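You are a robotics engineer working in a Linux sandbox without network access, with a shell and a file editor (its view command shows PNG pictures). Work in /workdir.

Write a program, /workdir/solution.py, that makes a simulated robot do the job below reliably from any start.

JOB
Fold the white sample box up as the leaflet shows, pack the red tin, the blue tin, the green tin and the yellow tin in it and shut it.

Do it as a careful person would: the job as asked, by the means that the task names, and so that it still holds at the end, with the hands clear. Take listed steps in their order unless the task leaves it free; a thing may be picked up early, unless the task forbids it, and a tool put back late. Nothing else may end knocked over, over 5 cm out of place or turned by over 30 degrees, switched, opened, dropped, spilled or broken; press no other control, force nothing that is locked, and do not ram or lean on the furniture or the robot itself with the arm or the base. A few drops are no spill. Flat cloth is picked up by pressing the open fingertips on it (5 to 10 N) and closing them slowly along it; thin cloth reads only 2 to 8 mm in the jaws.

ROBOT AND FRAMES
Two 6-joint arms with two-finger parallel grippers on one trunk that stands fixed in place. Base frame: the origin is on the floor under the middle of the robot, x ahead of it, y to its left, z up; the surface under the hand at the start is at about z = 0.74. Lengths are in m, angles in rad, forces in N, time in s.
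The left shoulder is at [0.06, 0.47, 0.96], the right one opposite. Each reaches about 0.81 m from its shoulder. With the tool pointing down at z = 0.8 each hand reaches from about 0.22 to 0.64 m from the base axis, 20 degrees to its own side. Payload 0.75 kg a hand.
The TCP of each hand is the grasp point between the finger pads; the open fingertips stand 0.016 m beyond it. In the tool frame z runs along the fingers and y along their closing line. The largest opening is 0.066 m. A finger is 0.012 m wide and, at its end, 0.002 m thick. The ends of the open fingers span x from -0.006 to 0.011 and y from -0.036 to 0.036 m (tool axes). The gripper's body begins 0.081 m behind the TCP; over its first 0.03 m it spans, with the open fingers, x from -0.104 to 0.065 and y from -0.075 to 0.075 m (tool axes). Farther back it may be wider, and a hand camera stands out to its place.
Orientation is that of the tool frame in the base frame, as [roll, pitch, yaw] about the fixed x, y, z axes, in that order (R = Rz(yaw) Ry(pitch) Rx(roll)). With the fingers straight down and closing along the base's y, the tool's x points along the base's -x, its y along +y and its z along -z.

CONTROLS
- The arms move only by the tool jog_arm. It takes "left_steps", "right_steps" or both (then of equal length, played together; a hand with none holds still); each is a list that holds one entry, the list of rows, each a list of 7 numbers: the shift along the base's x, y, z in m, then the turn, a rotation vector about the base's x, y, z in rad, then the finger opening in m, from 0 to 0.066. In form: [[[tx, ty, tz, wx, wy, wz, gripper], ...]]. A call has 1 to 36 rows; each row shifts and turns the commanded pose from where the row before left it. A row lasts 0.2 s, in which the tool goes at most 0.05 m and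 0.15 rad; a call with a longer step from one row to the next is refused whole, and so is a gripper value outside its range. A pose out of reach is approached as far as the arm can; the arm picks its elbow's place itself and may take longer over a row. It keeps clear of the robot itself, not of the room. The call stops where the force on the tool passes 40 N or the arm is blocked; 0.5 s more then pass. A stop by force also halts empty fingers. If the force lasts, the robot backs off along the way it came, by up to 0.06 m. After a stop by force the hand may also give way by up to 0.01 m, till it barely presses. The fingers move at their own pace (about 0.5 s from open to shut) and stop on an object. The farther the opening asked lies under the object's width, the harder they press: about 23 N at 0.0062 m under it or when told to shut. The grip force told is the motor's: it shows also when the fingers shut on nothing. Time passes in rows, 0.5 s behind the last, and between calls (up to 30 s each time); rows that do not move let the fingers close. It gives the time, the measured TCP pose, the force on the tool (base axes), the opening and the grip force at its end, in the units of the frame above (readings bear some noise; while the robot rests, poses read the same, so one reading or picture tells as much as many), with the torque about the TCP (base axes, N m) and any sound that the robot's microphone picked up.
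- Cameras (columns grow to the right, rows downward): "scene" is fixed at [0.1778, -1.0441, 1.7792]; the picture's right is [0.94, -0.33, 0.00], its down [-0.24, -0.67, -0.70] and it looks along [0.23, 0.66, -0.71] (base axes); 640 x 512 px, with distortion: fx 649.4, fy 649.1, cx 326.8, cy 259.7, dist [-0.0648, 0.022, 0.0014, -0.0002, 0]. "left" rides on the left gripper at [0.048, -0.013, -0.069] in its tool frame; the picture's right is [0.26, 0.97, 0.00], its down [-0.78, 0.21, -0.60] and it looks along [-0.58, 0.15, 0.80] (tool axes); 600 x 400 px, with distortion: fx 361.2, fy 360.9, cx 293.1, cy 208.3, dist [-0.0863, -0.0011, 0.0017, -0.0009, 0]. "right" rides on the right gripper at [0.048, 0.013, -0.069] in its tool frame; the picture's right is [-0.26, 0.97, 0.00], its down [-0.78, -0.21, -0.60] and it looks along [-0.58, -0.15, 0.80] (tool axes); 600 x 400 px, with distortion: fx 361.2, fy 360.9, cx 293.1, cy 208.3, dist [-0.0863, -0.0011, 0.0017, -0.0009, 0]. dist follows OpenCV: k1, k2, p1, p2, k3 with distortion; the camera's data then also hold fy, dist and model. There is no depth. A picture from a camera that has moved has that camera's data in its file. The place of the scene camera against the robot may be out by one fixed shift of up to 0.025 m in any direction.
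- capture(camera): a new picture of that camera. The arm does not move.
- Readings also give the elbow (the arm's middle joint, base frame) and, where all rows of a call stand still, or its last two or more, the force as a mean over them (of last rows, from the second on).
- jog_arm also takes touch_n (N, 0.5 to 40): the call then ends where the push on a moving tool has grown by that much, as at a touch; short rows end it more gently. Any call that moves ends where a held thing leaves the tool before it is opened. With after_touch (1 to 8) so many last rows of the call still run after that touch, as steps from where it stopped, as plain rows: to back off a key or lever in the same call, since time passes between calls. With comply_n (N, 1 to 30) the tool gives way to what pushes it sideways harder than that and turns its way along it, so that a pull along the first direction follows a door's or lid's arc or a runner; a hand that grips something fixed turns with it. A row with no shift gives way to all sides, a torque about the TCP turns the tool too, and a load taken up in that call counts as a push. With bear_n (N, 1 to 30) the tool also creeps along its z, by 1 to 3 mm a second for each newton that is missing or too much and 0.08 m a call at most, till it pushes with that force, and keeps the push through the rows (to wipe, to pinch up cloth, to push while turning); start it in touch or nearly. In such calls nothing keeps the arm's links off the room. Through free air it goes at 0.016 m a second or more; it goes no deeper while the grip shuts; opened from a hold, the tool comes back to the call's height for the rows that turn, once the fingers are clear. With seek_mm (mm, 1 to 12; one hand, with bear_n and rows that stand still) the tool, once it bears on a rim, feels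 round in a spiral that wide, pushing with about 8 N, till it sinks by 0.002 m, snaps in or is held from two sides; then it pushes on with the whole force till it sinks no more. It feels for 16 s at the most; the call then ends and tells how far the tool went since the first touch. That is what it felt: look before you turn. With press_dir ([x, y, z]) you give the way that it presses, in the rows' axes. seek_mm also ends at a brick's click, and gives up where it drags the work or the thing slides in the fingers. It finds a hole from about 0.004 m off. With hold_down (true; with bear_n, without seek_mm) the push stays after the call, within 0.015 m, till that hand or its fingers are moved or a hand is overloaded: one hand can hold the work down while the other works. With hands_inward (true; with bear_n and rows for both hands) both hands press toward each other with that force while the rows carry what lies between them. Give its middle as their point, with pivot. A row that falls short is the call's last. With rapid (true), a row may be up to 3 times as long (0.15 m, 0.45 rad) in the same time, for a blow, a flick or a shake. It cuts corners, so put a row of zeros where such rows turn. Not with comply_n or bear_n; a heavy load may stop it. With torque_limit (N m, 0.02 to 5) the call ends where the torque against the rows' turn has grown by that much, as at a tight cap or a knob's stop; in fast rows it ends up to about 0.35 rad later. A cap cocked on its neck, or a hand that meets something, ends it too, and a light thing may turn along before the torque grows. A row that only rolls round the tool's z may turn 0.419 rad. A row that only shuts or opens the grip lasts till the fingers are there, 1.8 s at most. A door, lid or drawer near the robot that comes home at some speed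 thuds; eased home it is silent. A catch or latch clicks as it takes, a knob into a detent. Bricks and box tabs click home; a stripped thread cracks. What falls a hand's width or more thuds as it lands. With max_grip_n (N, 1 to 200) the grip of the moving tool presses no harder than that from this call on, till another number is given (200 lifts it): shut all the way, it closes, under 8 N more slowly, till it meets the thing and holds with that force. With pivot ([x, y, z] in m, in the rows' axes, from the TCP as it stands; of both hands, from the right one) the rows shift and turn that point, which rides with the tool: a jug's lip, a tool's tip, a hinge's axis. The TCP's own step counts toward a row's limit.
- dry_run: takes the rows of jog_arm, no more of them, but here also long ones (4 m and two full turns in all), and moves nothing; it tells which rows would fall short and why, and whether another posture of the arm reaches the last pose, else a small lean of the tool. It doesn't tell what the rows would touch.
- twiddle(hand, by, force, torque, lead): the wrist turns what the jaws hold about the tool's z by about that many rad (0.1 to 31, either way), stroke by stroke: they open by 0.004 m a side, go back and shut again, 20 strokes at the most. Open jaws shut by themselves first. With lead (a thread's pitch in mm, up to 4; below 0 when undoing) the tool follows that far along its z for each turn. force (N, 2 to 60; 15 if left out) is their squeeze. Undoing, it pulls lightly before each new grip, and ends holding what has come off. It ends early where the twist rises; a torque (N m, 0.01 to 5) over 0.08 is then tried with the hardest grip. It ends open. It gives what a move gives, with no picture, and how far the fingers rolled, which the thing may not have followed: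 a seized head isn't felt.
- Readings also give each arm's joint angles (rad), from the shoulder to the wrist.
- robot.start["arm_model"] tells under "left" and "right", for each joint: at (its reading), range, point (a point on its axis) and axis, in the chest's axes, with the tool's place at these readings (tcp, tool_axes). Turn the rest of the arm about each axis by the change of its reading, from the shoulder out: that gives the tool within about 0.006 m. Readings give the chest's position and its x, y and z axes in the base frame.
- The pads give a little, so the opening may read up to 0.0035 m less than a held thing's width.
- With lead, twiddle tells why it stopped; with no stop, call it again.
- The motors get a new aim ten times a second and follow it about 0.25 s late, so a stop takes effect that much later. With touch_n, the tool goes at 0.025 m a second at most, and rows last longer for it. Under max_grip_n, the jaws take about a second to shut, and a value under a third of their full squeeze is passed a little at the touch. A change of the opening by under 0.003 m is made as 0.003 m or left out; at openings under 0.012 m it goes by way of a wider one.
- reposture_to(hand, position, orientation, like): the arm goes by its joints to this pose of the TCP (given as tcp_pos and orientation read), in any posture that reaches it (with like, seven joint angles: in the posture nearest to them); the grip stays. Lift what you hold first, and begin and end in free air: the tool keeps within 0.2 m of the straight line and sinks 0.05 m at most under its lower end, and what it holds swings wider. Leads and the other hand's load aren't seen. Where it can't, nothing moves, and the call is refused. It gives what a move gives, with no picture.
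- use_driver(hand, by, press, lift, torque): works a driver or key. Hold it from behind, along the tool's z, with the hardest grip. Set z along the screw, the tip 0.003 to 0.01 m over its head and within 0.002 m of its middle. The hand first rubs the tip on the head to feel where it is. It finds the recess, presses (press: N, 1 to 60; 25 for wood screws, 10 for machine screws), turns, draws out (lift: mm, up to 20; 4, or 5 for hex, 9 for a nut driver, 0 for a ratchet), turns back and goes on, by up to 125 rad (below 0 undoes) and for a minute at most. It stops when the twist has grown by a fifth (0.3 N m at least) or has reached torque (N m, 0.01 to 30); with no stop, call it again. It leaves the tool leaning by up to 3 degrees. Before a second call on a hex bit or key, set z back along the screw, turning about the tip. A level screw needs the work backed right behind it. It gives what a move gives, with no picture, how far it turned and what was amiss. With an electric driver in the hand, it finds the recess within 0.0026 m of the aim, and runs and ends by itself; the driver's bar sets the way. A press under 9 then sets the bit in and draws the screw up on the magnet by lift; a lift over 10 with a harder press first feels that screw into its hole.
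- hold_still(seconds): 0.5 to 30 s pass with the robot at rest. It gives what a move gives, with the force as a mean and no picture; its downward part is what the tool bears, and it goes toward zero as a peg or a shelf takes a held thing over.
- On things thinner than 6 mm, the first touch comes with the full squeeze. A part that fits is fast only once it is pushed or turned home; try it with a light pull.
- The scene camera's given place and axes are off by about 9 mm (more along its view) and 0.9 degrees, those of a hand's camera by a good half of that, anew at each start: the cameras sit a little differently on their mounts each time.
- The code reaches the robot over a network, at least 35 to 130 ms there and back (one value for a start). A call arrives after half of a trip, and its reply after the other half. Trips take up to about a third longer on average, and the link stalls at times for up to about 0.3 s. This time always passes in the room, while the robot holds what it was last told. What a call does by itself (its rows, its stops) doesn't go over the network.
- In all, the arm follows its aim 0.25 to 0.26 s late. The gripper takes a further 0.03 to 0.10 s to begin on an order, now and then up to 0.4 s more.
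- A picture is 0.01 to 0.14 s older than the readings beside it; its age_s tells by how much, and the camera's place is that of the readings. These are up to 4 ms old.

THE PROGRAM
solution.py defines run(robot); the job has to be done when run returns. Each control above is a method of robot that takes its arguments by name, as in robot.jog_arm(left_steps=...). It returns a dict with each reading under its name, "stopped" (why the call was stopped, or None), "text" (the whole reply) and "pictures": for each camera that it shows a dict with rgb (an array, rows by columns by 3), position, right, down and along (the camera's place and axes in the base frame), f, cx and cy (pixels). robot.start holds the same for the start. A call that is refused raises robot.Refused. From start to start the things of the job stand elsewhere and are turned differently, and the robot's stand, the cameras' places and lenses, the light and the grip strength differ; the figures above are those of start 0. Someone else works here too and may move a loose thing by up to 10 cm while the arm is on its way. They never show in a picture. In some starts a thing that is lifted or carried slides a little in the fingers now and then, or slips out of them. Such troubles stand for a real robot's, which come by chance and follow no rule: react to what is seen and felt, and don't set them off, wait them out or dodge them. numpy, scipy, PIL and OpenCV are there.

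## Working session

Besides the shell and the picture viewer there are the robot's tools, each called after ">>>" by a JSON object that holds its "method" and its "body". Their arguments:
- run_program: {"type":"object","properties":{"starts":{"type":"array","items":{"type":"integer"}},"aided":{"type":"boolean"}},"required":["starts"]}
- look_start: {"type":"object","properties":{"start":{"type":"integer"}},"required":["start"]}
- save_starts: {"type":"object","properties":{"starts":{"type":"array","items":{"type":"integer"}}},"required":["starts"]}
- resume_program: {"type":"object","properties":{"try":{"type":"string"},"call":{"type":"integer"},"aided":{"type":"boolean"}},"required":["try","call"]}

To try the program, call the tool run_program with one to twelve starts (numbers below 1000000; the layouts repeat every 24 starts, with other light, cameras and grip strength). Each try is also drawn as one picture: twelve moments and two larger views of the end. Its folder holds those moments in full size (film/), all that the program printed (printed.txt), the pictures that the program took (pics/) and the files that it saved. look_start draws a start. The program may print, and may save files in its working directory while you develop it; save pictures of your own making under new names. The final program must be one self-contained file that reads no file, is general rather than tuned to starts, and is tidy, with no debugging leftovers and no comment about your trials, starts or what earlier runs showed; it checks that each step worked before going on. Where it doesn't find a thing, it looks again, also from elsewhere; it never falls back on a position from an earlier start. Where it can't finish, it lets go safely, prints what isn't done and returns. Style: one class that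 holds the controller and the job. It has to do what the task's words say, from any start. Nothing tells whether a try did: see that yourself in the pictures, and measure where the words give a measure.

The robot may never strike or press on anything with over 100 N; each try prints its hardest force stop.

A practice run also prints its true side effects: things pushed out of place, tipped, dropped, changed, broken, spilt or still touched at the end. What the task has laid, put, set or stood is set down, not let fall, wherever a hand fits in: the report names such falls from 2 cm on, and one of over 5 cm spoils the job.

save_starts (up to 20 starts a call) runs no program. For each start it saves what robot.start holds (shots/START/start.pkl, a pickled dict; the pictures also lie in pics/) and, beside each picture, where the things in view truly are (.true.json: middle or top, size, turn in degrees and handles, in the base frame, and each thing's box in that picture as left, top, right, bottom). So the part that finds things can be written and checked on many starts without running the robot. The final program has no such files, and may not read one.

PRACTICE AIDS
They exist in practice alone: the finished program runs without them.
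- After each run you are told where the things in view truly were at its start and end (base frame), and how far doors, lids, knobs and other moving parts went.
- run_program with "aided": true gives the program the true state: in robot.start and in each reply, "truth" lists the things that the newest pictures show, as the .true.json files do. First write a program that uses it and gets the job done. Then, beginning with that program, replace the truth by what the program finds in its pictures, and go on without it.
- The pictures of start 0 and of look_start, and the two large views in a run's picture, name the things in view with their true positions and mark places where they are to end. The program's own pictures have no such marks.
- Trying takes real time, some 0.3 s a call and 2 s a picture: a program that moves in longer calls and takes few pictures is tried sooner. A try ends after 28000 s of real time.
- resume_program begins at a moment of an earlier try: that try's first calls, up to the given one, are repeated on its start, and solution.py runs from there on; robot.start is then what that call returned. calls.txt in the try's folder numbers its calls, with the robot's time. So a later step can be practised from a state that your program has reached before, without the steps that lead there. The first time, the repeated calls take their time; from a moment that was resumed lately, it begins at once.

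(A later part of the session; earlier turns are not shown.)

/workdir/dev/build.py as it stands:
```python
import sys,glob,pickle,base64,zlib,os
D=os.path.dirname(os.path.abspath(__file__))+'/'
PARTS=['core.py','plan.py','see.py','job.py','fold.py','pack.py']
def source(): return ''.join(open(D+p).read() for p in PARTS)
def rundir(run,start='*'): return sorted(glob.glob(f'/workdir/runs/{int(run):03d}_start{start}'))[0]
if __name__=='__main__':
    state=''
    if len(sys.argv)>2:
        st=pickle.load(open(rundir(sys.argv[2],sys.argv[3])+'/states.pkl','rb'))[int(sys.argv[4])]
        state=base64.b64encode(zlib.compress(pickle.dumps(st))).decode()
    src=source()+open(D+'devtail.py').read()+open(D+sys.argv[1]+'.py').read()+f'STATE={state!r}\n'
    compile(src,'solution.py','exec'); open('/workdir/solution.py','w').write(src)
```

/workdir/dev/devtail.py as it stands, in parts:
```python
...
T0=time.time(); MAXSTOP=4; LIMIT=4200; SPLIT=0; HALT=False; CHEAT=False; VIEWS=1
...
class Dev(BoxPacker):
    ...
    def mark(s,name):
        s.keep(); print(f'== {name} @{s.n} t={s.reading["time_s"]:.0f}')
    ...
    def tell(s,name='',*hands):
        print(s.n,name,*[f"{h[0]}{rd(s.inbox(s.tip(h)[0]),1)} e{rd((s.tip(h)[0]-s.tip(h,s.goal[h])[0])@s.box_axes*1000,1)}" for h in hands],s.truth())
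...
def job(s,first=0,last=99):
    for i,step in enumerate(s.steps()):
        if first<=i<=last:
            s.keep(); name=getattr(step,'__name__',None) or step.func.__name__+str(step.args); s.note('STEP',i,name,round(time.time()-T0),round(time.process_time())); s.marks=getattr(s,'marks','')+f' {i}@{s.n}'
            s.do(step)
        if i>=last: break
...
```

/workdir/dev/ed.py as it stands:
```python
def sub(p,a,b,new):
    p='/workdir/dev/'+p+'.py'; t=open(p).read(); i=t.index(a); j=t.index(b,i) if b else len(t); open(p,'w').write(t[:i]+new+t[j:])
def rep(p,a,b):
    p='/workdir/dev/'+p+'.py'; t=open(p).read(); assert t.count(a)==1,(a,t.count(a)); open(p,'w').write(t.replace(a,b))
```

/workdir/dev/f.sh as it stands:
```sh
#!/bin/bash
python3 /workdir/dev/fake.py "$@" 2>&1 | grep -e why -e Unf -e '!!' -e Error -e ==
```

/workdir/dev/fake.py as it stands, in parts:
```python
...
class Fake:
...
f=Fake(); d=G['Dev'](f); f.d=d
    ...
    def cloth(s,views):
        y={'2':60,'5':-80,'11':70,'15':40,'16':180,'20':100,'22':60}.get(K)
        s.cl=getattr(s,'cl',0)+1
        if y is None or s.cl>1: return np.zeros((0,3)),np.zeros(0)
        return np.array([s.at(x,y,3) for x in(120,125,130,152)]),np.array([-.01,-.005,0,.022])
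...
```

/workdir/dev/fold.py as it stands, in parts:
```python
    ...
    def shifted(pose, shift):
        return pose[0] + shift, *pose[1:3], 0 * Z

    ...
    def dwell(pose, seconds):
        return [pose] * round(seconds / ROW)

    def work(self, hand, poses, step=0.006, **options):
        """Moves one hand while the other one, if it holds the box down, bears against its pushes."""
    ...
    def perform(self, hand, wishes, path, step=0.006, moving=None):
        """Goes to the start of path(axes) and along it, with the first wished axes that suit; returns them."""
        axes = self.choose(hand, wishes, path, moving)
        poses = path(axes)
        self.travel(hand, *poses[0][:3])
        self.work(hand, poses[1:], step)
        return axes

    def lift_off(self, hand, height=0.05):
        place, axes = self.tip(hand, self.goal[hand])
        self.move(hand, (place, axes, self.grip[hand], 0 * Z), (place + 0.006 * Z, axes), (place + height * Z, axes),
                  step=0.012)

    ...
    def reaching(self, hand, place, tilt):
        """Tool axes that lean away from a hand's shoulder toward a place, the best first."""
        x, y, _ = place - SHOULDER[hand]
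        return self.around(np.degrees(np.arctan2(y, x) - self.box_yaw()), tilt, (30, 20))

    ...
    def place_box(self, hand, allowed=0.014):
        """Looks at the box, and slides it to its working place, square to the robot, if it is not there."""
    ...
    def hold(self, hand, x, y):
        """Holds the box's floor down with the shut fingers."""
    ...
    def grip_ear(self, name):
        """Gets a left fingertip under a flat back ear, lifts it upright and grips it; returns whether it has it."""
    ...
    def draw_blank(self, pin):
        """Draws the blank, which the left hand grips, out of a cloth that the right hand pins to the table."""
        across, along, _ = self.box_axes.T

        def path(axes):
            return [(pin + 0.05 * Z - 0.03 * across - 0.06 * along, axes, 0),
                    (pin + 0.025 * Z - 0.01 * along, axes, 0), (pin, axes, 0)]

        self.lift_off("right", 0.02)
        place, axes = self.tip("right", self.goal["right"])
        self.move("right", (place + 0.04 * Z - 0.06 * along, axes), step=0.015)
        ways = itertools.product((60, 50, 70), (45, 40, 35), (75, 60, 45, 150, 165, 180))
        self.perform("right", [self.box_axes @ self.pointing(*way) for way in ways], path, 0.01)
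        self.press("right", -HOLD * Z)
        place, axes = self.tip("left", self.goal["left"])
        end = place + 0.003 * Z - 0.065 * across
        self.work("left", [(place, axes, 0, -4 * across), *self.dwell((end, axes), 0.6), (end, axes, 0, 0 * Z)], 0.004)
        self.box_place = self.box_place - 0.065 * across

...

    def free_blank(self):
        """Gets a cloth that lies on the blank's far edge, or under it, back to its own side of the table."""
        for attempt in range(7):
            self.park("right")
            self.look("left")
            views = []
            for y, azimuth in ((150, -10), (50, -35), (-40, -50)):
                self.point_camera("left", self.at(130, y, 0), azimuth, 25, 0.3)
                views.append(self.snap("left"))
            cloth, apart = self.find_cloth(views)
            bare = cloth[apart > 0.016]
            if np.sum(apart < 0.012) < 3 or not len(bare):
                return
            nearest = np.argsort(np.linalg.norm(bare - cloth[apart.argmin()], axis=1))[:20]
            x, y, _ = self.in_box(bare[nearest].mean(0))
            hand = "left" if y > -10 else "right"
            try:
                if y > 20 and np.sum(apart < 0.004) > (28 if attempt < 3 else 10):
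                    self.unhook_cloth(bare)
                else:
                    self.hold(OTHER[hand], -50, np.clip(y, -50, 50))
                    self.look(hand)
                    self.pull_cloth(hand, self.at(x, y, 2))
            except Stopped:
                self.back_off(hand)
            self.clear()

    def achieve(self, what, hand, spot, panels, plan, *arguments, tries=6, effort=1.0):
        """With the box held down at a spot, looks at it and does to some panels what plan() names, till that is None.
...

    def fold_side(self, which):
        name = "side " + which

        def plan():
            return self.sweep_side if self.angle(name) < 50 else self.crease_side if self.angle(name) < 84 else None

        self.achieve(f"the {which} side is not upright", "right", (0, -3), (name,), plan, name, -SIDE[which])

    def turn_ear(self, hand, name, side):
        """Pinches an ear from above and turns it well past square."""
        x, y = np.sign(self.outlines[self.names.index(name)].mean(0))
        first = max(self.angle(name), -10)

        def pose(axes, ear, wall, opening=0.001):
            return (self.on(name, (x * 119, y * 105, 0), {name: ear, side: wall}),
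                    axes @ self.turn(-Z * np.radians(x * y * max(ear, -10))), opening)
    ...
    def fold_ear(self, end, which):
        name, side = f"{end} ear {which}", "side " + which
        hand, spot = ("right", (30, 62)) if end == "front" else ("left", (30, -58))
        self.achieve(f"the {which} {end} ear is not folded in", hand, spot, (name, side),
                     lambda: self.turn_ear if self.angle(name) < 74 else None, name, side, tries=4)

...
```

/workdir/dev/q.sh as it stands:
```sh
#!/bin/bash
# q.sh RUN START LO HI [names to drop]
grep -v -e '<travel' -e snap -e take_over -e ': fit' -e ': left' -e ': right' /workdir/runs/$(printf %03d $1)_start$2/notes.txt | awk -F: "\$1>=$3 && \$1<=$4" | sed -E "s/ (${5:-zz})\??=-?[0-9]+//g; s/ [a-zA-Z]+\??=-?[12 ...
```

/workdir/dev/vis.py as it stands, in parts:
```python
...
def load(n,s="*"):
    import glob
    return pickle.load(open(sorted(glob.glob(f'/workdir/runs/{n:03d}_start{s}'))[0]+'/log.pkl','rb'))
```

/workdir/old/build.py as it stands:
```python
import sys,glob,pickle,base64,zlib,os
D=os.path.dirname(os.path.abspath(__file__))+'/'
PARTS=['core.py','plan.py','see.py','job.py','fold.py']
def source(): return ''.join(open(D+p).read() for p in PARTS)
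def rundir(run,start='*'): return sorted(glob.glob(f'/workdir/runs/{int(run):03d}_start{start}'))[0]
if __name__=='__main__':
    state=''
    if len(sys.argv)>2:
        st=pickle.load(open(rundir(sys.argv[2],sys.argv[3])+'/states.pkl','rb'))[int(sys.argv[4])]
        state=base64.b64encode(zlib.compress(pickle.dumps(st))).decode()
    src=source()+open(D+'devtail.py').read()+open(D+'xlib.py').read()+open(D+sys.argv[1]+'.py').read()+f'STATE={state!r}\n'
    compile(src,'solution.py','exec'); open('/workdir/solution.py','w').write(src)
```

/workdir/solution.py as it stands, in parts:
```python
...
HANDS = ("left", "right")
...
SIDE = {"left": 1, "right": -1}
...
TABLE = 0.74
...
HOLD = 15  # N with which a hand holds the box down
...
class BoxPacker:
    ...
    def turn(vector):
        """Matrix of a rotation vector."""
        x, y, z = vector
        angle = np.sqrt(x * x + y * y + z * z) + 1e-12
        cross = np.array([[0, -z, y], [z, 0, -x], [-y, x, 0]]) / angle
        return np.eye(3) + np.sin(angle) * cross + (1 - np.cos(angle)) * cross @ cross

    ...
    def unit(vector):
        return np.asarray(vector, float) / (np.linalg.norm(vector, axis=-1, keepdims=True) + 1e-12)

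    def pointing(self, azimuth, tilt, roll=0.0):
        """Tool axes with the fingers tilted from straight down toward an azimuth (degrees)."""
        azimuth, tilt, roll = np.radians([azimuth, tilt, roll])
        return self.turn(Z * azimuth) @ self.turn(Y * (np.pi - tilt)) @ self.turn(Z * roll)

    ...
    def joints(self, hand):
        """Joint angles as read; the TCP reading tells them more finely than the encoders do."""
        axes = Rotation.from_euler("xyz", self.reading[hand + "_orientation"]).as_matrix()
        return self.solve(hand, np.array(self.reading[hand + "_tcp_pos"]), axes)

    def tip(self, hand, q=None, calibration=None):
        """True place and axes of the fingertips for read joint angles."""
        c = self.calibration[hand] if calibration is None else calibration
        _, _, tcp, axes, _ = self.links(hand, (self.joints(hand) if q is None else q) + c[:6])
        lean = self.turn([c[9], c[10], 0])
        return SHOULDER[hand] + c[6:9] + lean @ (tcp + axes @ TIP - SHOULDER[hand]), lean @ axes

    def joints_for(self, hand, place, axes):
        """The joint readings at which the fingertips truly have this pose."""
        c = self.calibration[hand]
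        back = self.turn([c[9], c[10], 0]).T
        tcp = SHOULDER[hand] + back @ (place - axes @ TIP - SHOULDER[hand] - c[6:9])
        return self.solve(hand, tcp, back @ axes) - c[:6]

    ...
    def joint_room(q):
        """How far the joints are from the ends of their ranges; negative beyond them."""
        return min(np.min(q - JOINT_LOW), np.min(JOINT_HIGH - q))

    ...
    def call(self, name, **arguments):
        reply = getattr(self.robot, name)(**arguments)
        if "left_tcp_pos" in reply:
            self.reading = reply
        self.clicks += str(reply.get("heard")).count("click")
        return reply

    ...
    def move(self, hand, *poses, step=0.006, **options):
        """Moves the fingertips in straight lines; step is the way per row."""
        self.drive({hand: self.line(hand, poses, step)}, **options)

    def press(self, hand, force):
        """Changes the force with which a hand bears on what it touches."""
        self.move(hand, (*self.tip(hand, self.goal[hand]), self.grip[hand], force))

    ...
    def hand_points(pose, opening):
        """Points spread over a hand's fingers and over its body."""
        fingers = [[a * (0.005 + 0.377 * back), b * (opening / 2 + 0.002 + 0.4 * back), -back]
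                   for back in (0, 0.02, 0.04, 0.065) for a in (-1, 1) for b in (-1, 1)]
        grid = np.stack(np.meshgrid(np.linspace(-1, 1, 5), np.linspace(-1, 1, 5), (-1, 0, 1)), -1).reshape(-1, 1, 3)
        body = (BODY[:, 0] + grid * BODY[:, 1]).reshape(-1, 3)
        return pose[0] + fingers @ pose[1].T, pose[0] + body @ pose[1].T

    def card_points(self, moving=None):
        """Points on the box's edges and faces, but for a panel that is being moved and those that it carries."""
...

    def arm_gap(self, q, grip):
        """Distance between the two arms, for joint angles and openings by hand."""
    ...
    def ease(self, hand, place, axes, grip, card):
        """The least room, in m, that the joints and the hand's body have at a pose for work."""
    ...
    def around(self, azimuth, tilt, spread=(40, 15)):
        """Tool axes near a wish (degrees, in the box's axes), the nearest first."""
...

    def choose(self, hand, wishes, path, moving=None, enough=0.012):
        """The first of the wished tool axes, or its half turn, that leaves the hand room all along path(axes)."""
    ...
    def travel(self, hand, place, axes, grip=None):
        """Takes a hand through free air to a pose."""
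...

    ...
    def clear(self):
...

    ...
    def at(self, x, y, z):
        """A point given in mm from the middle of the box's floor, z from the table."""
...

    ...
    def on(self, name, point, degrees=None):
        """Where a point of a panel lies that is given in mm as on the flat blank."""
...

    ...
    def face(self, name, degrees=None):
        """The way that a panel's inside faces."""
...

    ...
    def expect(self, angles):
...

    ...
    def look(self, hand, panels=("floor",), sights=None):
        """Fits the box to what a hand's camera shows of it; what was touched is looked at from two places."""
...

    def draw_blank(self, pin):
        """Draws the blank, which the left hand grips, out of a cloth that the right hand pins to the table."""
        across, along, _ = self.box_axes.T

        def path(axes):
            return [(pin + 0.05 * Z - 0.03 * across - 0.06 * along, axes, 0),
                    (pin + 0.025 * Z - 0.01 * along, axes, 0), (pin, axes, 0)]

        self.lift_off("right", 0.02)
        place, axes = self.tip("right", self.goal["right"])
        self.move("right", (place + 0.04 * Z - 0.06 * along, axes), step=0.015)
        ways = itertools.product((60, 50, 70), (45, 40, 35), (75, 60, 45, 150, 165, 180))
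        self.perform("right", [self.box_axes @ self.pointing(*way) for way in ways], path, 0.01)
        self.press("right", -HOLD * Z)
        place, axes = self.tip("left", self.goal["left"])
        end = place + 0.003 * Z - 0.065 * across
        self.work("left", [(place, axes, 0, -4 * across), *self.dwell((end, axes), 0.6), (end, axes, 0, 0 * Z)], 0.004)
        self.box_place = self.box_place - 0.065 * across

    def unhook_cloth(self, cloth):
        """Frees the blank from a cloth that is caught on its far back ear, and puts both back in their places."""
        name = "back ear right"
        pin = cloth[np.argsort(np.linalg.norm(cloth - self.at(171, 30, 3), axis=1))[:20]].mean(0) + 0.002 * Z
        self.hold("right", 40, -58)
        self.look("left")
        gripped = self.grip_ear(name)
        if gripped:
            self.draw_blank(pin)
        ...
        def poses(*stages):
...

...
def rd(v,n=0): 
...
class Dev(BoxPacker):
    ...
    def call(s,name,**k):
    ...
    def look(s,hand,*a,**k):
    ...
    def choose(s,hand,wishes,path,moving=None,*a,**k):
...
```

```bash
cd /workdir; cp old/tidy2.py solution.py; grep -n "sL=1[0-9]" runs/093_start74/notes.txt | head -3; dev/q.sh 93 74 183 215 | head -30; echo; dev/q.sh 93 2 58 96; echo; dev/q.sh 77 94 0 400 | grep -e crease_side -e sweep_side -e turn_ear | head -12
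```

```text
230:188: l[0, -34, 5] e[1, -4, 3] g0 F19 r[-95, -49, 17] e[22, -4, -20] g66 F18 box [403, -8, 741] y-2 t0 sL=16 wL?=1 rim=1 sR=25 beR=52 <pry_side
232:190: l[0, -33, 5] e[1, -3, 3] g0 F21 r[-118, -45, 36] e[-1, 0, -2] g66 F15 box [404, -7, 741] y-2 t0 sL=13 wL?=1 rim=1 sR=25 beR=52 <pry_side
233:191: r[-65, -120, 173] e[1, -1, 1] g66 F16 box [404, -7, 741] y-2 t0 sL=13 wL?=1 rim=1 sR=25 beR=52 <travel
183: refit 2   415/441 d[0, -1] 0.0 front=5/0
183: refit 2   424/441 d[0, -1] 0.1 *sR=30/25 front=5/0
183: refit 2   424/442 d[0, -1] 0.1 *sR=30/25 front=5/0
183: STEP 4 lift_side('left',) 1940 59
185: refit 1   234/262 d[0, 0] 0.2 sR=30/25/1 beL=3/0/2
187: l[0, -33, 5] e[1, -4, 2] g0 F22 r[-105, -44, 9] e[12, 1, -28] g66 F7 box [403, -7, 741] y-3 sR=25 beR=52 <pry_side
188: l[0, -34, 5] e[1, -4, 3] g0 F19 r[-95, -49, 17] e[22, -4, -20] g66 F18 box [403, -8, 741] y-2 sL=16 sR=25 beR=52 <pry_side
189: l[0, -34, 5] e[1, -4, 2] g0 F24 r[-91, -49, 25] e[26, -4, -12] g66 F18 box [403, -8, 741] y-2 sL=29 sR=25 beR=52 <pry_side
190: l[0, -33, 5] e[1, -3, 3] g0 F21 r[-118, -45, 36] e[-1, 0, -2] g66 F15 box [404, -7, 741] y-2 sL=13 sR=25 beR=52 <pry_side
194: refit 2   514/555 d[-1, 0] -0.0 sR=28/25 *sL=19/13
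194: refit 2   521/555 d[-1, 0] 0.0 sR=28/25 *sL=18/13
194: refit 2   522/555 d[-1, 0] 0.0 sR=28/25 *sL=18/13
194: STEP 5 fold_side('right',) 2019 64
196: l[-4, -31, 71] e[-3, -1, -1] g0 F8 box [403, -7, 742] y-2 sL=13 sR=25 beR=52 <lift_off
198: refit 1   303/314 d[0, 1] -0.2 
200: l[0, -4, 6] e[0, -1, 4] g0 F15 box [404, -7, 742] y-2 sL=13 sR=25 beR=52 <hold
201: l[1, -5, 5] e[1, -2, 3] g0 F23 box [404, -9, 741] y-2 sL=13 sR=25 beR=52 <hold
203: refit 1   199/209 d[1, -1] 0.2 
205: l[-4, -5, 5] e[-1, -5, 3] g0 F25 r[53, -48, 31] e[-32, -3, -26] g66 F14 box [402, -11, 741] y-5 sL=13 sR=93 beR=52 <sweep_side
206: l[-4, -5, 5] e[-1, -5, 3] g0 F24 r[86, -46, 55] e[0, -1, -2] g66 F8 box [402, -11, 741] y-5 sL=13 sR=50 beR=52 <sweep_side
210: refit 2   258/490 d[0, -1] 0.3 *sR=64/50
210: refit 2  ['front ear right', 'back ear right'] 421/440 d[1, -1] 0.3 
210: refit 2   423/442 d[0, -1] 0.3 
210: refit 2   423/442 d[0, -1] 0.3 
213: l[-2, -3, 5] e[-2, -7, 3] g0 F21 r[76, -46, 31] e[21, -5, 15] g23 F29 box [400, -13, 741] y-6 sL=13 sR=93 beR=52 <crease_side
214: l[-2, -3, 5] e[-2, -7, 3] g0 F24 r[75, -46, 27] e[21, -5, 11] g23 F25 box [400, -13, 741] y-6 sL=13 sR=93 beR=52 <crease_side
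215: l[-4, -4, 5] e[-4, -8, 3] g0 F22 r[90, -42, 62] e[0, -1, -2] g28 F9 box [398, -14, 741] y-8 sL=13 sR=54 beR=52 <crease_side

58: r[41, -59, 5] e[1, -1, 3] g0 F13 box [412, -8, 742] y-2 <hold
59: r[42, -58, 3] e[2, 0, 1] g0 F25 box [413, -7, 742] y-2 <hold
61: refit 1   238/250 d[1, 0] 0.0/2
63: l[106, 62, 36] e[0, -12, 0] g26 F27 r[42, -61, 3] e[3, 1, 1] g0 F21 box [414, -6, 742] y-2 beR=96 sR=3 <grip_ear
64: l[107, 73, 38] e[1, -1, 2] g2 F21 r[42, -61, 4] e[4, 1, 2] g0 F24 box [415, -6, 743] y-2 t1 beR=95 sR=3 <grip_ear
65: r[38, -64, 19] e[-1, -2, -3] g0 F17 box [416, -6, 743] y-2 t1 beR=95 sR=3 <lift_off
66: r[37, -122, 60] e[-1, -1, -2] g0 F17 box [416, -5, 743] y-2 t1 beR=95 sR=3 <draw_blank
68: r[171, 28, 10] e[1, 1, 4] g0 F21 box [417, -5, 744] y-2 t1 beR=95 <draw_blank
69: r[171, 27, 5] e[1, 0, -2] g0 F19 box [417, -5, 744] y-2 t1 beR=95 <draw_blank
70: l[50, 75, 44] e[9, 1, 5] g2 F31 r[158, 39, 4] e[-12, 12, -2] g0 F24 box [363, -6, 745] y-2 t2 beR=92 sR=6 <draw_blank
71: l[107, 73, 42] e[2, -2, 4] g30 F14 box [386, -22, 742] y-9 beR=18 <unhook_cloth
72: l[105, 75, 88] e[-1, 1, 0] g30 F8 box [386, -22, 742] y-9 beR=18 <lift_off
74: r[234, 27, 54] e[-1, 0, -2] g0 F24 box [386, -22, 742] y-9 beR=16 <lift_off
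76: r[278, -4, 61] e[0, -2, -5] g0 F18 box [421, -31, 743] y-14 t1 beR=11 <unhook_cloth
81: refit 2   64/512 d[-83, 23] 4.4 *beR=30/11/2
81: refit 2   64/512 d[-83, 23] 4.4 *beR=30/11/2
81: refit 2   64/491 d[-83, 23] 4.4 *beR=60/11/2
81: refit 2 far  654/671 d[1, 0] 0.0 
85: l[-88, 277, 2] e[2, 3, -59] g0 F8 r[-21, 4, 2] e[-3, 0, -59] g0 F11 box [403, -2, 741] y-3 beR?=11 sR=4 <slide_blank
86: l[-90, 275, 59] e[-1, 0, -2] g0 F9 r[-19, 5, 62] e[-1, 1, 0] g0 F9 box [405, -6, 743] y-5 t1 beR?=11 <slide_blank
89: refit 1   288/312 d[1, -1] 0.2 beR=9/2
93: l[-24, 263, 61] e[0, 0, -1] g0 F9 r[13, -138, 60] e[1, -1, -2] g0 F10 box [411, 4, 743] y0 t1 <slide_blank
96: refit 1   289/301 d[1, 0] 0.1/2 beR=6/3

163: l[1, -4, 6] e[2, -4, 4] g0 F23 r[48, -45, 30] e[-37, 0, -27] g66 F16 box [396, -12, 741] y-5 sL=19 sR=121 <sweep_side
164: l[1, -4, 6] e[2, -4, 4] g0 F25 r[85, -45, 55] e[0, 0, -2] g66 F9 box [396, -12, 741] y-5 sL=19 sR=67 <sweep_side
171: l[0, -3, 5] e[2, -4, 4] g0 F24 r[59, -42, 23] e[4, -1, 6] g21 F21 box [396, -12, 741] y-5 feR=-22 sL=19 beR=-22 sR=144 <crease_side
172: l[0, -3, 5] e[2, -4, 4] g0 F23 r[55, -42, 17] e[0, -1, 1] g21 F21 box [396, -12, 741] y-5 feR=-65 sL=19 beR=-71 sR=158 <crease_side
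173: l[0, -3, 6] e[2, -4, 4] g0 F23 r[91, -41, 63] e[1, 0, -2] g28 F10 box [396, -12, 741] y-5 feR=-34 sL=19 beR=-37 sR=92 <crease_side
181: l[0, -3, 6] e[2, -4, 4] g0 F22 r[-51, -45, 31] e[34, 0, -26] g66 F14 box [396, -12, 741] y-5 feR=-34 sL=112 beR=-37 sR=92 <sweep_side
182: l[0, -3, 6] e[2, -4, 4] g0 F23 r[-85, -45, 55] e[0, 0, -2] g66 F9 box [396, -12, 741] y-5 feR=-34 sL=65 beR=-37 sR=92 <sweep_side
207: l[78, 57, 32] e[-2, 2, 1] g3 F29 r[33, -59, 6] e[5, 2, 4] g0 F23 box [398, -8, 741] y-6 feR=-34 feL=-41 sL=94 beL?=-41 beR=142 sR=89 <turn_ear
208: l[80, 55, 31] e[-1, 0, 1] g3 F12 r[33, -59, 6] e[5, 2, 4] g0 F22 box [398, -8, 741] y-6 feR=-34 feL=-41 sL=94 beL?=-41 beR=150 sR=91 <turn_ear
209: l[66, 81, 59] e[1, 1, 0] g30 F11 r[33, -59, 6] e[5, 2, 4] g0 F23 box [398, -8, 741] y-6 feR=-34 feL=-41 sL=94 beL?=-41 beR=85 sR=92 <turn_ear
217: l[-78, 56, 32] e[3, 1, 2] g2 F13 r[34, -59, 6] e[4, 3, 4] g0 F21 box [397, -7, 741] y-6 feR=-34 feL=-40 sL=87 beL=141 beR=85 sR=92 <turn_ear
218: l[-81, 54, 32] e[0, -1, 2] g2 F13 r[34, -59, 6] e[4, 3, 4] g0 F22 box [397, -7, 741] y-6 feR=-34 feL=-40 sL=87 beL=149 beR=85 sR=92 <turn_ear
```

```bash
cd /workdir; for k in 26 50 74; do dev/q.sh 93 $k 69 76 | grep -e draw_blank -e unhook; grep cloth runs/093_start$k/notes.txt | grep ": cloth"; done; grep ": cloth" runs/093_start2/notes.txt; dev/q.sh 93 2 120 124; sed -n '/def turn_ear/,/def fold_ear/p' dev/fold.py
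```

```text
69: r[172, 29, 3] e[1, 0, -3] g0 F25 box [415, -9, 744] y-3 t1 beR=96 <draw_blank
70: l[41, 74, 39] e[1, 0, 0] g2 F20 r[172, 30, 3] e[1, 1, -3] g0 F20 box [348, -6, 743] y-3 t1 beR=96 <draw_blank
71: l[106, 74, 39] e[0, 0, 1] g30 F15 box [371, -19, 742] y-10 beR=56 <unhook_cloth
76: r[280, 0, 62] e[1, -2, -4] g0 F25 box [371, -19, 742] y-10 beR=55 <unhook_cloth
53: cloth 2937 85 -14 [518, 78, 743]
98: cloth 2608 0 8 [530, 18, 743]
124: cloth 2589 0 34 [558, 22, 743]
69: r[172, 29, 10] e[1, 1, 4] g0 F24 box [409, -4, 743] y-4 t1 beR=97 <draw_blank
70: r[171, 29, 2] e[1, 0, -4] g0 F22 box [409, -4, 743] y-4 t1 beR=97 <draw_blank
71: l[40, 73, 39] e[-1, -1, 0] g2 F15 r[170, 29, 2] e[-1, 0, -4] g0 F22 box [342, -1, 742] y-5 t1 beR=97 <draw_blank
72: l[105, 73, 39] e[-1, -1, 0] g30 F9 box [369, -16, 742] y-15 beR=56 <unhook_cloth
54: cloth 2919 81 -14 [514, 46, 743]
99: cloth 2742 0 7 [530, 18, 743]
125: cloth 2670 0 35 [558, 22, 743]
69: r[172, 30, 3] e[1, 0, -3] g0 F26 box [414, -10, 743] y-2 t1 beR=96 <draw_blank
70: l[41, 74, 38] e[0, 0, 0] g2 F8 r[171, 31, 3] e[1, 1, -3] g0 F20 box [347, -7, 743] y-3 t1 beR=96 <draw_blank
71: l[105, 74, 39] e[0, 0, 0] g30 F10 box [374, -18, 742] y-8 beR=56 <unhook_cloth
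76: r[279, 0, 59] e[0, -2, -7] g0 F13 box [389, -26, 742] y-15 beR=55 <unhook_cloth
53: cloth 2988 93 -13 [518, 46, 743]
98: cloth 2738 8 -4 [518, 18, 743]
124: cloth 2620 0 37 [558, -18, 743]
53: cloth 2814 88 -14 [518, 46, 743]
105: cloth 2969 57 -20 [510, 58, 743]
120: r[173, 30, 10] e[2, 2, 4] g0 F25 box [415, 8, 743] y0 t1 beR=96 sR=3 <draw_blank
121: r[171, 29, 2] e[0, 1, -4] g0 F17 box [415, 8, 743] y0 t1 beR=96 sR=3 <draw_blank
122: l[36, 72, 37] e[-4, -2, -2] g2 F18 r[171, 29, 2] e[0, 1, -4] g0 F16 box [342, 4, 742] y0 beR=96 sR=3 <draw_blank
123: l[102, 72, 38] e[-3, -2, -1] g30 F6 box [341, -1, 742] y-2 beR=68 <unhook_cloth
124: l[103, 73, 88] e[-2, -1, -1] g30 F9 box [341, -1, 742] y-2 beR=51 <lift_off
    def turn_ear(self, hand, name, side):
        """Pinches an ear from above and turns it well past square."""
        x, y = np.sign(self.outlines[self.names.index(name)].mean(0))
        first = max(self.angle(name), -10)

        def pose(axes, ear, wall, opening=0.001):
            return (self.on(name, (x * 119, y * 105, 0), {name: ear, side: wall}),
                    axes @ self.turn(-Z * np.radians(x * y * max(ear, -10))), opening)

        def path(axes):
            start, end = pose(axes, self.angle(name), self.angle(side), 0.04), pose(axes, 85, 90, 0.03)
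            return [self.shifted(start, 0.03 * Z), *self.dwell(start, 0.4),
                    *self.dwell(pose(axes, first, self.angle(side)), 0.8),
                    *(pose(axes, ear, 84) for ear in np.linspace(first, 148, 9)[1:]),
                    *self.dwell(pose(axes, 148, 84), 4), pose(axes, 125, 85), pose(axes, 105, 86), pose(axes, 85, 90),
                    *self.dwell(end, 0.8), self.shifted(end, 0.03 * Z)]

        away = self.unit((self.on(name, (x * 119, y * 78, 0)) - SHOULDER[hand]) * [1, 1, 0])
        wishes = [self.tool_axes(lean * away - Z, self.box_axes[:, 0]) for lean in (0, 0.05, 0.1, 0.15)]
        self.perform(hand, wishes, path)
        self.expect({name: 85})

    def fold_ear(self, end, which):
```

```bash
cd /workdir; cp dev/fold.py old/fold_093.py; python3 - <<'E'
import sys; sys.path.insert(0,'dev')
from ed import *
sub('fold','        self.work("left", [(place, axes, 0, -4 * across)','    def free_blank(','''        self.work("left", [(place, axes, 0, -4 * across), (end, axes), *self.dwell((end, axes, 0, -13 * across), 1.2),
                           (end, axes, 0, 0 * Z)], 0.004)
        self.box_place = self.box_place - 0.065 * across
        self.lift_off("right")
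        dragging = functools.partial(self.dragging, np.linspace(pin, pin + [0.042, -0.03, 0], 10))
        self.perform("right", self.reaching("right", pin, 45), dragging, 0.01)

    def flatten_ear(self, name):
        """Presses a raised ear down on the table with the shut left fingers, till it stays flat."""
        def path(axes):
            first, *poses = [(self.on(name, (112, 110, 3), angle), axes, 0, -push * self.face(name, angle))
                             for angle, push in ((90, 0), (55, 1), (25, 3), (0, 10))]
            return [self.shifted(first, 0.04 * Z), first, *poses, *self.dwell(poses[-1], 8),
                    self.shifted(poses[-1], 0), self.shifted(poses[-1], 0.05 * Z)]

        self.touched = (name,)
        self.perform("left", self.around(-50, 5, (30, 5)), path)
        self.expect({name: 5})

    def unhook_cloth(self, cloth):
        """Frees the blank from a cloth that is caught on its far back ear, and puts both back in their places."""
        name = "back ear right"
        pin = cloth[np.argsort(np.linalg.norm(cloth - self.at(171, 30, 3), axis=1))[:20]].mean(0) + 0.002 * Z
        self.hold("right", 40, -58)
        self.look("left")
        if self.grip_ear(name):
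            self.draw_blank(pin)
        self.move("left", *self.dwell((*self.tip("left", self.goal["left"]), 0.03, 0 * Z), 0.8))
        self.lift_off("left")
        self.expect({name: 55})
        self.clear()
        self.place_box("left", 0.009)
        self.hold("right", 40, -58)
        self.look("left")
        self.flatten_ear(name)

''')
sub('fold','    def turn_ear(self','        away = self.unit(','''    def turn_ear(self, hand, name, side, bent=148, rest=85):
        """Pinches an ear from above and turns it to the angle bent, from which it springs back to the angle rest."""
        x, y = np.sign(self.outlines[self.names.index(name)].mean(0))
        first = max(self.angle(name), -10)

        def pose(axes, ear, wall, opening=0.001):
            return (self.on(name, (x * 119, y * 105, 0), {name: ear, side: wall}),
                    axes @ self.turn(-Z * np.radians(x * y * max(ear, min(bent, -10)))), opening)

        def path(axes):
            start, end = pose(axes, self.angle(name), self.angle(side), 0.04), pose(axes, rest, 90, 0.03)
            return [self.shifted(start, 0.03 * Z), *self.dwell(start, 0.4),
                    *self.dwell(pose(axes, first, self.angle(side)), 0.8),
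                    *(pose(axes, ear, 84) for ear in np.linspace(first, bent, 9)[1:]),
                    *self.dwell(pose(axes, bent, 84), 4),
                    *(pose(axes, ear, wall) for ear, wall in zip(np.linspace(bent, rest, 4)[1:], (85, 86, 90))),
                    *self.dwell(end, 0.8), self.shifted(end, 0.03 * Z)]

''')
rep('fold','self.expect({name: 85})\n\n    def fold_ear','self.expect({name: rest})\n\n    def fold_ear')
E
python3 dev/build.py xm 81 26 59; dev/f.sh 7 | cut -c1-200| tail -n +15 | grep -v -e point_cam -e slide_bl| head -40; cp old/tidy2.py solution.py
```

```text
== choose right [7] [16, 8, 8]
== drive ['unhook_cloth', 'draw_blank', 'perform', 'travel'] ['right'] 21 [24, 81, 253, 42, 106]
== drive ['draw_blank', 'perform', 'work', 'work'] ['right'] 10 [8, 81, 253, 8, 83]
== drive ['unhook_cloth', 'draw_blank', 'press', 'move'] ['right'] 3 [13, 81, 253, 8, 83]
== drive ['unhook_cloth', 'draw_blank', 'work', 'work'] ['left', 'right'] 28 [13, 81, 253, 8, 83]
== drive ['unhook_cloth', 'draw_blank', 'lift_off', 'move'] ['right'] 8 [13, 92, 410, 8, 83]
== choose right [4] [16, 8, 6, 6, 6, 6, 6, 6, 6, 6, 6, 6, 6, 6, 6, 4, 4, 4, 4, 4, 28]
==  0@0 1@31 77 54
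```

```bash
cd /workdir; cat > dev/xn.py <<'E'

def exp(s):
    s.hold("right",40,-58); s.look("left"); s.grip_ear("back ear right")
    bx,by,_=s.box_axes.T; pin=s.at(171,30,5)
    p,a=s.tip("left",s.goal["left"]); s.lift_off("right"); s.move("left",(p-0.065*bx,a)); s.box_place=s.box_place-0.065*bx
    def parts(p,A):
        q=s.joints_for("right",p,A); P=s.hand_points((p,A),0)[1]; x,y,z=P.T
        return [150*s.joint_room(q),1000*(z-TABLE).min(),1000*np.maximum(np.minimum(0.32 - np.abs(y), np.maximum(0.57 - x, -0.17 - y)), z - 0.79).min(),
          1000*np.max([0.82 * (s.leaflet_foot - x + 0.7 * (z - TABLE)), y + 0.12, z - 1.01], axis=0).min(),1000*s.arm_gap({'right':q,'left':s.joints('left')},{'right':0,'left':0})]
    R=[]
    for az,t,r in itertools.product(range(20,91,10),range(25,56,5),range(-180,180,15)):
        A=s.box_axes@s.pointing(az,t,r); a=parts(pin,A); b=parts(pin+[.042,-.03,0],A)
        R.append((round(min(a+b)),az,t,r,rd(a),rd(b)))
    for r in sorted(R,reverse=True)[:12]: print('==',r)
    for r in R:
        if r[1] in(50,60) and r[2] in (40,45) and r[3] in(45,60,75,-120,-105): print('==',r)
E
python3 dev/build.py xn 81 26 59; dev/f.sh 7 | cut -c1-200| head -50; python3 dev/build.py xm 81 26 59; python3 dev/fake.py 7 2>&1 | tail -8 | cut -c1-300; cp old/tidy2.py solution.py
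```

```text
== (9, 40, 40, 90, [16, 26, 10, 60, 15], [9, 26, 10, 25, 47])
== (8, 30, 45, 75, [17, 15, 24, 80, 8], [11, 15, 13, 46, 45])
== (8, 30, 45, 60, [17, 17, 30, 79, 8], [11, 17, 11, 45, 45])
== (7, 40, 40, 0, [15, 36, 12, 76, 18], [7, 36, 12, 42, 59])
== (7, 40, 40, -15, [15, 33, 24, 78, 7], [7, 33, 12, 43, 59])
== (7, 30, 45, 45, [16, 23, 39, 81, 16], [11, 23, 7, 47, 50])
== (6, 50, 40, 0, [15, 36, 12, 65, 28], [6, 36, 12, 30, 65])
== (6, 30, 45, 0, [16, 26, 22, 91, 7], [10, 26, 6, 57, 52])
== (6, 30, 40, 90, [13, 26, 18, 76, 11], [6, 26, 10, 42, 36])
== (6, 30, 40, 75, [13, 25, 24, 75, 10], [6, 25, 15, 40, 41])
== (5, 30, 40, 60, [12, 27, 34, 75, 12], [5, 27, 9, 41, 47])
== (4, 40, 40, 75, [16, 25, 22, 61, 22], [8, 25, 4, 26, 54])
== (-11, 50, 40, -120, [17, 26, 25, 72, 11], [9, 26, -11, 38, 39])
== (0, 50, 40, -105, [17, 24, 21, 73, 0], [8, 24, 2, 39, 35])
== (-9, 50, 40, 45, [16, 32, 10, 56, 32], [6, 32, -9, 26, 61])
== (-11, 50, 40, 60, [16, 27, 20, 45, 31], [6, 27, -11, 11, 67])
== (2, 50, 40, 75, [16, 25, 22, 44, 33], [6, 25, 2, 9, 63])
== (-10, 50, 45, -120, [-5, 16, 27, 73, 18], [7, 16, -10, 39, 44])
== (-4, 50, 45, -105, [-4, 14, 15, 73, 5], [7, 14, -3, 38, 36])
== (-14, 50, 45, 45, [-1, 23, 13, 56, 33], [11, 23, -14, 21, 65])
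== (-13, 50, 45, 60, [-2, 17, 23, 48, 30], [11, 17, -13, 13, 68])
== (-4, 50, 45, 75, [-2, 15, 16, 44, 31], [10, 15, -4, 10, 69])
== (-15, 60, 40, -120, [15, 26, 12, 61, 20], [4, 26, -15, 26, 60])
== (-12, 60, 40, -105, [15, 24, 20, 60, 2], [4, 24, -12, 26, 50])
== (-18, 60, 40, 45, [12, 32, -1, 57, 34], [0, 32, -18, 23, 69])
== (-17, 60, 40, 60, [12, 27, 8, 44, 33], [0, 27, -17, 14, 72])
== (-16, 60, 40, 75, [13, 25, 15, 27, 38], [0, 25, -16, -7, 79])
== (-21, 60, 45, -120, [2, 16, 13, 61, 31], [-5, 16, -21, 27, 67])
== (-11, 60, 45, -105, [11, 14, 15, 59, 5], [9, 14, -11, 25, 50])
== (-22, 60, 45, 45, [14, 23, -6, 54, 39], [7, 23, -22, 20, 75])
== (-23, 60, 45, 60, [14, 17, 10, 37, 39], [7, 17, -23, 7, 76])
== (-15, 60, 45, 75, [14, 15, 16, 27, 40], [7, 15, -15, -7, 79])
==  0@0 1@31 72 38
    self.travel(hand, *poses[0][:3])
    ~~~~~~~~~~~^^^^^^^^^^^^^^^^^^^^^
  File "/workdir/solution.py", line 463, in travel
    self.drive({hand: self.swing(hand, self.route(hand, end, grip), grip)}, rest=1)
                                       ~~~~~~~~~~^^^^^^^^^^^^^^^^^
  File "/workdir/solution.py", line 454, in route
    raise Hemmed(f"no free way for the {hand} hand")
Hemmed: no free way for the right hand
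```

```bash
cd /workdir; python3 - <<'E'
import sys; sys.path.insert(0,'dev')
from ed import *
sub('fold','    def draw_blank(self, pin):','    def flatten_ear(','''    def draw_blank(self, pin):
        """Draws the blank, which the left hand grips, out of a cloth that the right one pins and then pushes back."""
        across, along, _ = self.box_axes.T
        back = 0.8 * across - 0.6 * along

        def path(axes):
            return [(pin + 0.05 * Z - 0.03 * across - 0.06 * along, axes, 0),
                    (pin + 0.025 * Z - 0.01 * along, axes, 0), (pin, axes, 0),
                    (pin + 0.05 * back, self.turn(-0.4 * Z) @ axes, 0)]

        self.lift_off("right", 0.02)
        place, axes = self.tip("right", self.goal["right"])
        self.move("right", (place + 0.04 * Z - 0.06 * along, axes), step=0.015)
        ways = itertools.product((60, 55, 65), (45, 40), (75, 60, 90, 15))
        first, *down, pushed = path(self.choose("right", [self.box_axes @ self.pointing(*way) for way in ways], path))
        self.travel("right", *first)
        self.move("right", *down, step=0.01)
        self.press("right", -HOLD * Z)
        place, axes = self.tip("left", self.goal["left"])
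        end = place + 0.003 * Z - 0.065 * across
        self.work("left", [(place, axes, 0, -4 * across), (end, axes), *self.dwell((end, axes, 0, -13 * across), 1.2),
                           (end, axes, 0, 0 * Z)], 0.004)
        self.box_place = self.box_place - 0.065 * across
        self.move("right", (*down[-1], 4 * back - 10 * Z), *self.dwell(pushed, 0.6), (*pushed, 0 * Z))
        self.lift_off("right")

''')
E
python3 dev/build.py xm 81 26 59; dev/f.sh 7 | cut -c1-200| tail -n +15 | grep -v -e point_cam -e slide_bl| head -40; cp old/tidy2.py solution.py
```

```text
== choose right [5] [16, 8, 8, 4]
== drive ['exp', 'unhook_cloth', 'draw_blank', 'travel'] ['right'] 21 [24, 81, 253, 42, 106]
== drive ['exp', 'unhook_cloth', 'draw_blank', 'move'] ['right'] 10 [8, 81, 253, 8, 83]
== drive ['unhook_cloth', 'draw_blank', 'press', 'move'] ['right'] 3 [13, 81, 253, 8, 83]
== drive ['unhook_cloth', 'draw_blank', 'work', 'work'] ['left', 'right'] 28 [13, 81, 253, 8, 83]
== drive ['exp', 'unhook_cloth', 'draw_blank', 'move'] ['right'] 15 [36, 92, 410, 8, 72]
== drive ['unhook_cloth', 'draw_blank', 'lift_off', 'move'] ['right'] 6 [41, 92, 410, 9, 72]
== drive ['<module>', 'exp', 'unhook_cloth', 'move'] ['left'] 4 [41, 92, 410, 33, 172]
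== drive ['exp', 'unhook_cloth', 'lift_off', 'move'] ['left'] 6 [41, 92, 410, 33, 172]
== drive ['unhook_cloth', 'clear', 'park', 'travel'] ['left'] 14 [51, 144, 586, 33, 172]
== drive ['unhook_cloth', 'clear', 'park', 'travel'] ['right'] 18 [281, 240, 899, 52, 213]
== choose left [0] [111]
== choose left [0] [136]
== choose right [15] [38, 16, 13, 13, 13, 13, 13, 14, 15, 15, 16, 17, 18, 18, 19, 20, 21, 22, 23, 23, 24, 25, 26, 27, 27, 27, 27, 27, 50]
== choose left [26] [42, 16, 14, 14, 14, 14, 14, 14, 15, 16, 16, 17, 18, 18, 19, 20, 20, 21, 22, 22, 23, 24, 24, 25, 25, 25, 25, 25, 51]
== drive ['unhook_cloth', 'place_box', 'park', 'travel'] ['right'] 12 [222, 92, 339, 103, 378]
== choose left [0] [93]
== drive ['unhook_cloth', 'hold', 'park', 'travel'] ['left'] 11 [284, 169, 699, 240, 906]
== choose right [0] [100]
== choose right [0, 12] [35, 28, 28, 28]
== drive ['unhook_cloth', 'hold', 'perform', 'travel'] ['right'] 11 [279, 240, 899, 78, 235]
== drive ['hold', 'perform', 'work', 'work'] ['right'] 8 [341, 240, 899, 33, 185]
== drive ['unhook_cloth', 'hold', 'press', 'move'] ['right'] 3 [360, 240, 899, 33, 185]
== choose left [0] [93]
== choose left [0] [32, 25, 34, 36, 34, 34, 34, 34, 34, 34, 34, 34, 34, 34, 34, 34, 34, 34, 34, 34, 34, 34, 34, 34, 34, 34, 34, 34, 34, 34, 34, 34, 34, 34, 34, 34, 34, 34, 34, 34, 34, 34, 34, 34, 34, 
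== drive ['unhook_cloth', 'flatten_ear', 'perform', 'travel'] ['left'] 9 [57, 110, 214, 33, 185]
== drive ['flatten_ear', 'perform', 'work', 'work'] ['left', 'right'] 53 [54, 41, 164, 33, 185]
== drive ['flatten_ear', 'perform', 'work', 'work'] ['left', 'right'] 12 [88, 41, 228, 33, 185]
==  0@0 1@31 106 134
```

```bash
cd /workdir; python3 - <<'E'
import sys; sys.path.insert(0,'dev')
from ed import *
sub('fold','''        def path(axes):
            return [(pin + 0.05 * Z''','        self.press("right", -HOLD * Z)\n        place, axes = self.tip("left"','''        def path(axes):
            return [(pin + 0.05 * Z - 0.03 * across - 0.06 * along, axes, 0),
                    (pin + 0.025 * Z - 0.01 * along, axes, 0), (pin, axes, 0)]

        self.lift_off("right", 0.02)
        place, axes = self.tip("right", self.goal["right"])
        self.move("right", (place + 0.04 * Z - 0.06 * along, axes), step=0.015)
        ways = itertools.product((60, 55, 65, 50), (45, 40, 35), (75, 60, 90, 45, 15))
        pinning = self.perform("right", [self.box_axes @ self.pointing(*way) for way in ways], path, 0.01)
''')
rep('fold','''        self.move("right", (*down[-1], 4 * back - 10 * Z), *self.dwell(pushed, 0.6), (*pushed, 0 * Z))
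''','''        pushed = pin + 0.05 * back, self.turn(-0.4 * Z) @ pinning, 0
        self.move("right", (pin, pinning, 0, 4 * back - 10 * Z), *self.dwell(pushed, 0.6), (*pushed, 0 * Z))
''')
E
cat > dev/xn.py <<'E'

def exp(s):
    ch=s.choose; out=[]
    def choose(hand,wishes,path,*a):
        A=ch(hand,wishes,path,*a)
        if len(path(A))>1: out.append(rd(min(1000*s.ease(hand,*p[:3],s.card_points()) for p in path(A))))
        return A
    s.choose=choose; s.place_box=lambda *a:None
    for x,y,yaw in itertools.product((.379,.392,.405),(-.018,.008),(-5,0,5)):
        s.clear(); s.box_place=np.array([x,y,.7415]); s.box_axes=s.turn(Z*np.radians(yaw)); s.expect({"back ear right":0}); out.clear()
        try:
            s.hold("right",40,-58); s.look("left"); s.grip_ear("back ear right"); s.draw_blank(s.at(171,30,5))
        except Hemmed as e: out.append(str(e)); s.goal={h:s.joints_for(h,np.array([0.33, 0.38 * SIDE[h], 1.02]),s.pointing(-20*SIDE[h],10)) for h in HANDS}; s.force={h:0*Z for h in HANDS}; s.call('hold_still')
        print('==',x,y,yaw,out)
E
python3 dev/build.py xn 81 26 59; dev/f.sh 7 | cut -c1-200| head -50;  cp old/tidy2.py solution.py
```

```text
== 0.379 -0.018 -5 [16, 13, 13]
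   !! joint room right [0.6749 1.057  1.044  0.131  0.214  0.8523]
== 0.379 -0.018 0 [26, 13, 13]
== 0.379 -0.018 5 [31, 13, 13]
== 0.379 0.008 -5 [12, 13, 13]
== 0.379 0.008 0 [24, 13, 10]
== 0.379 0.008 5 [31, 13, 7]
   !! joint room right [ 0.658   1.0465  1.0688 -0.09    0.1994  1.3793]
== 0.392 -0.018 -5 [18, 13, 9]
== 0.392 -0.018 0 [29, 13, 10]
== 0.392 -0.018 5 [31, 13, 7]
== 0.392 0.008 -5 [15, 13, 9]
== 0.392 0.008 0 [27, 13, 7]
   !! joint room right [ 0.7423  1.2441  0.6513 -0.1677  0.429   1.2381]
== 0.392 0.008 5 [31, 13, 1]
   !! joint room right [ 0.6433  1.0846  0.9871 -0.0304  0.2418  1.3101]
== 0.405 -0.018 -5 [20, 10, 8]
   !! room right -0.0035 334 [276, 0, 5]
== 0.405 -0.018 0 [31, 13, 3]
   !! room right -0.0027 354 [276, 0, 5]
== 0.405 -0.018 5 [31, 13, 2]
== 0.405 0.008 -5 [18, 10, 5]
   !! joint room right [ 0.7255  1.2382  0.6633 -0.278   0.4391  1.3878]
   !! room right 0.0023 394 [276, 0, 5]
== 0.405 0.008 0 [30, 13, 2]
  why (joints, room, card, arm): [133, -6, 14, 118, 11, 143, 6, 14, 2] at [2, 2, 2, 0, 0, 2, 2, 2, 1]
  why (joints, room, card, arm): [132, -4, 18, 116, 10, -2, 8, 14, -9] at [2, 2, 2, 0, 0, 0, 2, 2, 1]
== 0.405 0.008 5 [31, 13, 'the right hand has no room for its work']
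==  0@0 1@31 411 1044
```

```bash
cd /workdir; python3 - <<'E'
import sys; sys.path.insert(0,'dev')
from ed import *
sub('fold','    def fold_side(self, which):','    def turn_ear(','''    def fold_side(self, which):
        """Folds a side upright; an ear that stands in and would jam on the floor is turned out first."""
        name, ear = "side " + which, "back ear " + which

        def plan():
            return self.sweep_side if self.angle(name) < 50 else self.crease_side if self.angle(name) < 84 else None

        if self.angle(ear) > 12:
            self.achieve(f"the {which} side is not raised", "right", (0, -3), (name,),
                         lambda: self.sweep_side if self.angle(name) < 40 else None, name, -SIDE[which])
            self.achieve(f"the {which} back ear is in the side's way", "left", (30, -58), (ear, name),
                         lambda: self.turn_ear if self.angle(ear) > 0 else None, ear, name, -35, -19, tries=3)
        self.achieve(f"the {which} side is not upright", "right", (0, -3), (name,), plan, name, -SIDE[which])

''')
E
cat > dev/xo.py <<'E'

def shirt(s):
    t=s.tr.get('blue work t-shirt')
    return rd((np.subtract(t['centre'][:2],[.716,-.02]))*1000) if t else ''
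def exp(s):
    global LIMIT,MAXSTOP; LIMIT=3300; MAXSTOP=10
    v=int(s.reading['pictures']['left']['f']*1000)%2 if 'pictures' in s.reading else 0; print('variant',v)
    if v: Dev.flatten_ear=lambda *a:None
    for name in('grip_ear','draw_blank','flatten_ear','pull_cloth','turn_ear'):
        def wrap(*a,f=getattr(Dev,name),name=name):
            r=f(*a)
            if name!='turn_ear' or len(a)>4: s.tell(f'{name} {r} {shirt(s)} {time.time()-T0:.0f}s')
            return r
        setattr(Dev,name,wrap)
    job(s,0,2); s.mark('brought')
    LIMIT=9000
    Dev.do=lambda s,step:step()
    job(s,3,6); s.mark('sides'); s.tell()
    del Dev.do
    job(s,7)
E
cat > dev/xn.py <<'E'

def exp(s):
    s.expect({"back ear right":55,"side right":25,"side left":25})
    sw=s.sweep_side
    def sweep(*a): sw(*a); s.expect({"side right":52})
    s.sweep_side=sweep
    ch=s.choose
    def choose(hand,wishes,path,*a):
        A=ch(hand,wishes,path,*a)
        if len(path(A))>1: print('==',[f.name for f in traceback.extract_stack()][-3],rd(min(1000*s.ease(hand,*p[:3],s.card_points()) for p in path(A))))
        return A
    s.choose=choose
    s.fold_side("right"); s.fold_ear("back","right")
E
python3 dev/build.py xn 81 26 59; dev/f.sh 7 | cut -c1-200| head -50; python3 - <<'E'
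import pickle,glob
for k in(2,26,50,74):
    import json
    j=json.load(open(sorted(glob.glob(f'/workdir/runs/093_start{k}/pics/*left.json'))[0])); print(k,j.get('f'))
E
python3 dev/build.py xo; dev/f.sh 7 | head -5
```

```text
== hold 25
== sweep_side 13
== hold 20
== turn_ear 21
== hold 25
== crease_side 21
== hold 20
== turn_ear 16
==  0@0 1@31 129 219
2 361.2
26 361.2
50 361.2
74 361.2
== brought @92 t=208
== sides @162 t=451
==  0@0 1@31 2@33 3@92 4@110 5@121 6@145 7@162 8@181 9@191 10@210 11@220 12@258 13@293 14@311 15@328 16@346 17@349 18@367 19@384 20@402 21@420 22@444 445 1324
```

```bash
cd /workdir; python3 - <<'E'
import pickle
for k in(2,26,50,74):
    r=pickle.load(open(f'/workdir/runs/093_start{k}/log.pkl','rb'))[0][2]; print(k,r['left_tcp_pos'],r['right_tcp_pos'],r['left_wrist_force'])
E
```

```text
2 [0.3543, 0.0207, 1.0331] [0.3062, -0.3507, 1.0485] [0.3, -1.3, 0.2]
26 [0.2902, 0.0015, 1.037] [0.3848, -0.3328, 0.9698] [0.5, -1.9, 0.2]
50 [0.2896, 0.0165, 1.0341] [0.3861, -0.3409, 1.0766] [0.3, -0.5, -0.3]
74 [0.2895, 0.0024, 0.9451] [0.3987, -0.3252, 1.0687] [-0.2, 0.3, -0.1]
```

```bash
cd /workdir; python3 - <<'E'
import re
t=open('dev/xo.py').read()
t=re.sub(r"v=int\(.*?; print","v=round(s.reading['left_tcp_pos'][0]*1e4)%2; print",t); open('dev/xo.py','w').write(t)
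E
grep variant dev/xo.py; python3 dev/build.py xo; dev/f.sh 7 | head -3
```

```text
    v=round(s.reading['left_tcp_pos'][0]*1e4)%2; print('variant',v)
== brought @92 t=208
== sides @162 t=451
==  0@0 1@31 2@33 3@92 4@110 5@121 6@145 7@162 8@181 9@191 10@210 11@220 12@258 13@293 14@311 15@328 16@346 17@349 18@367 19@384 20@402 21@420 22@444 445 1324
```

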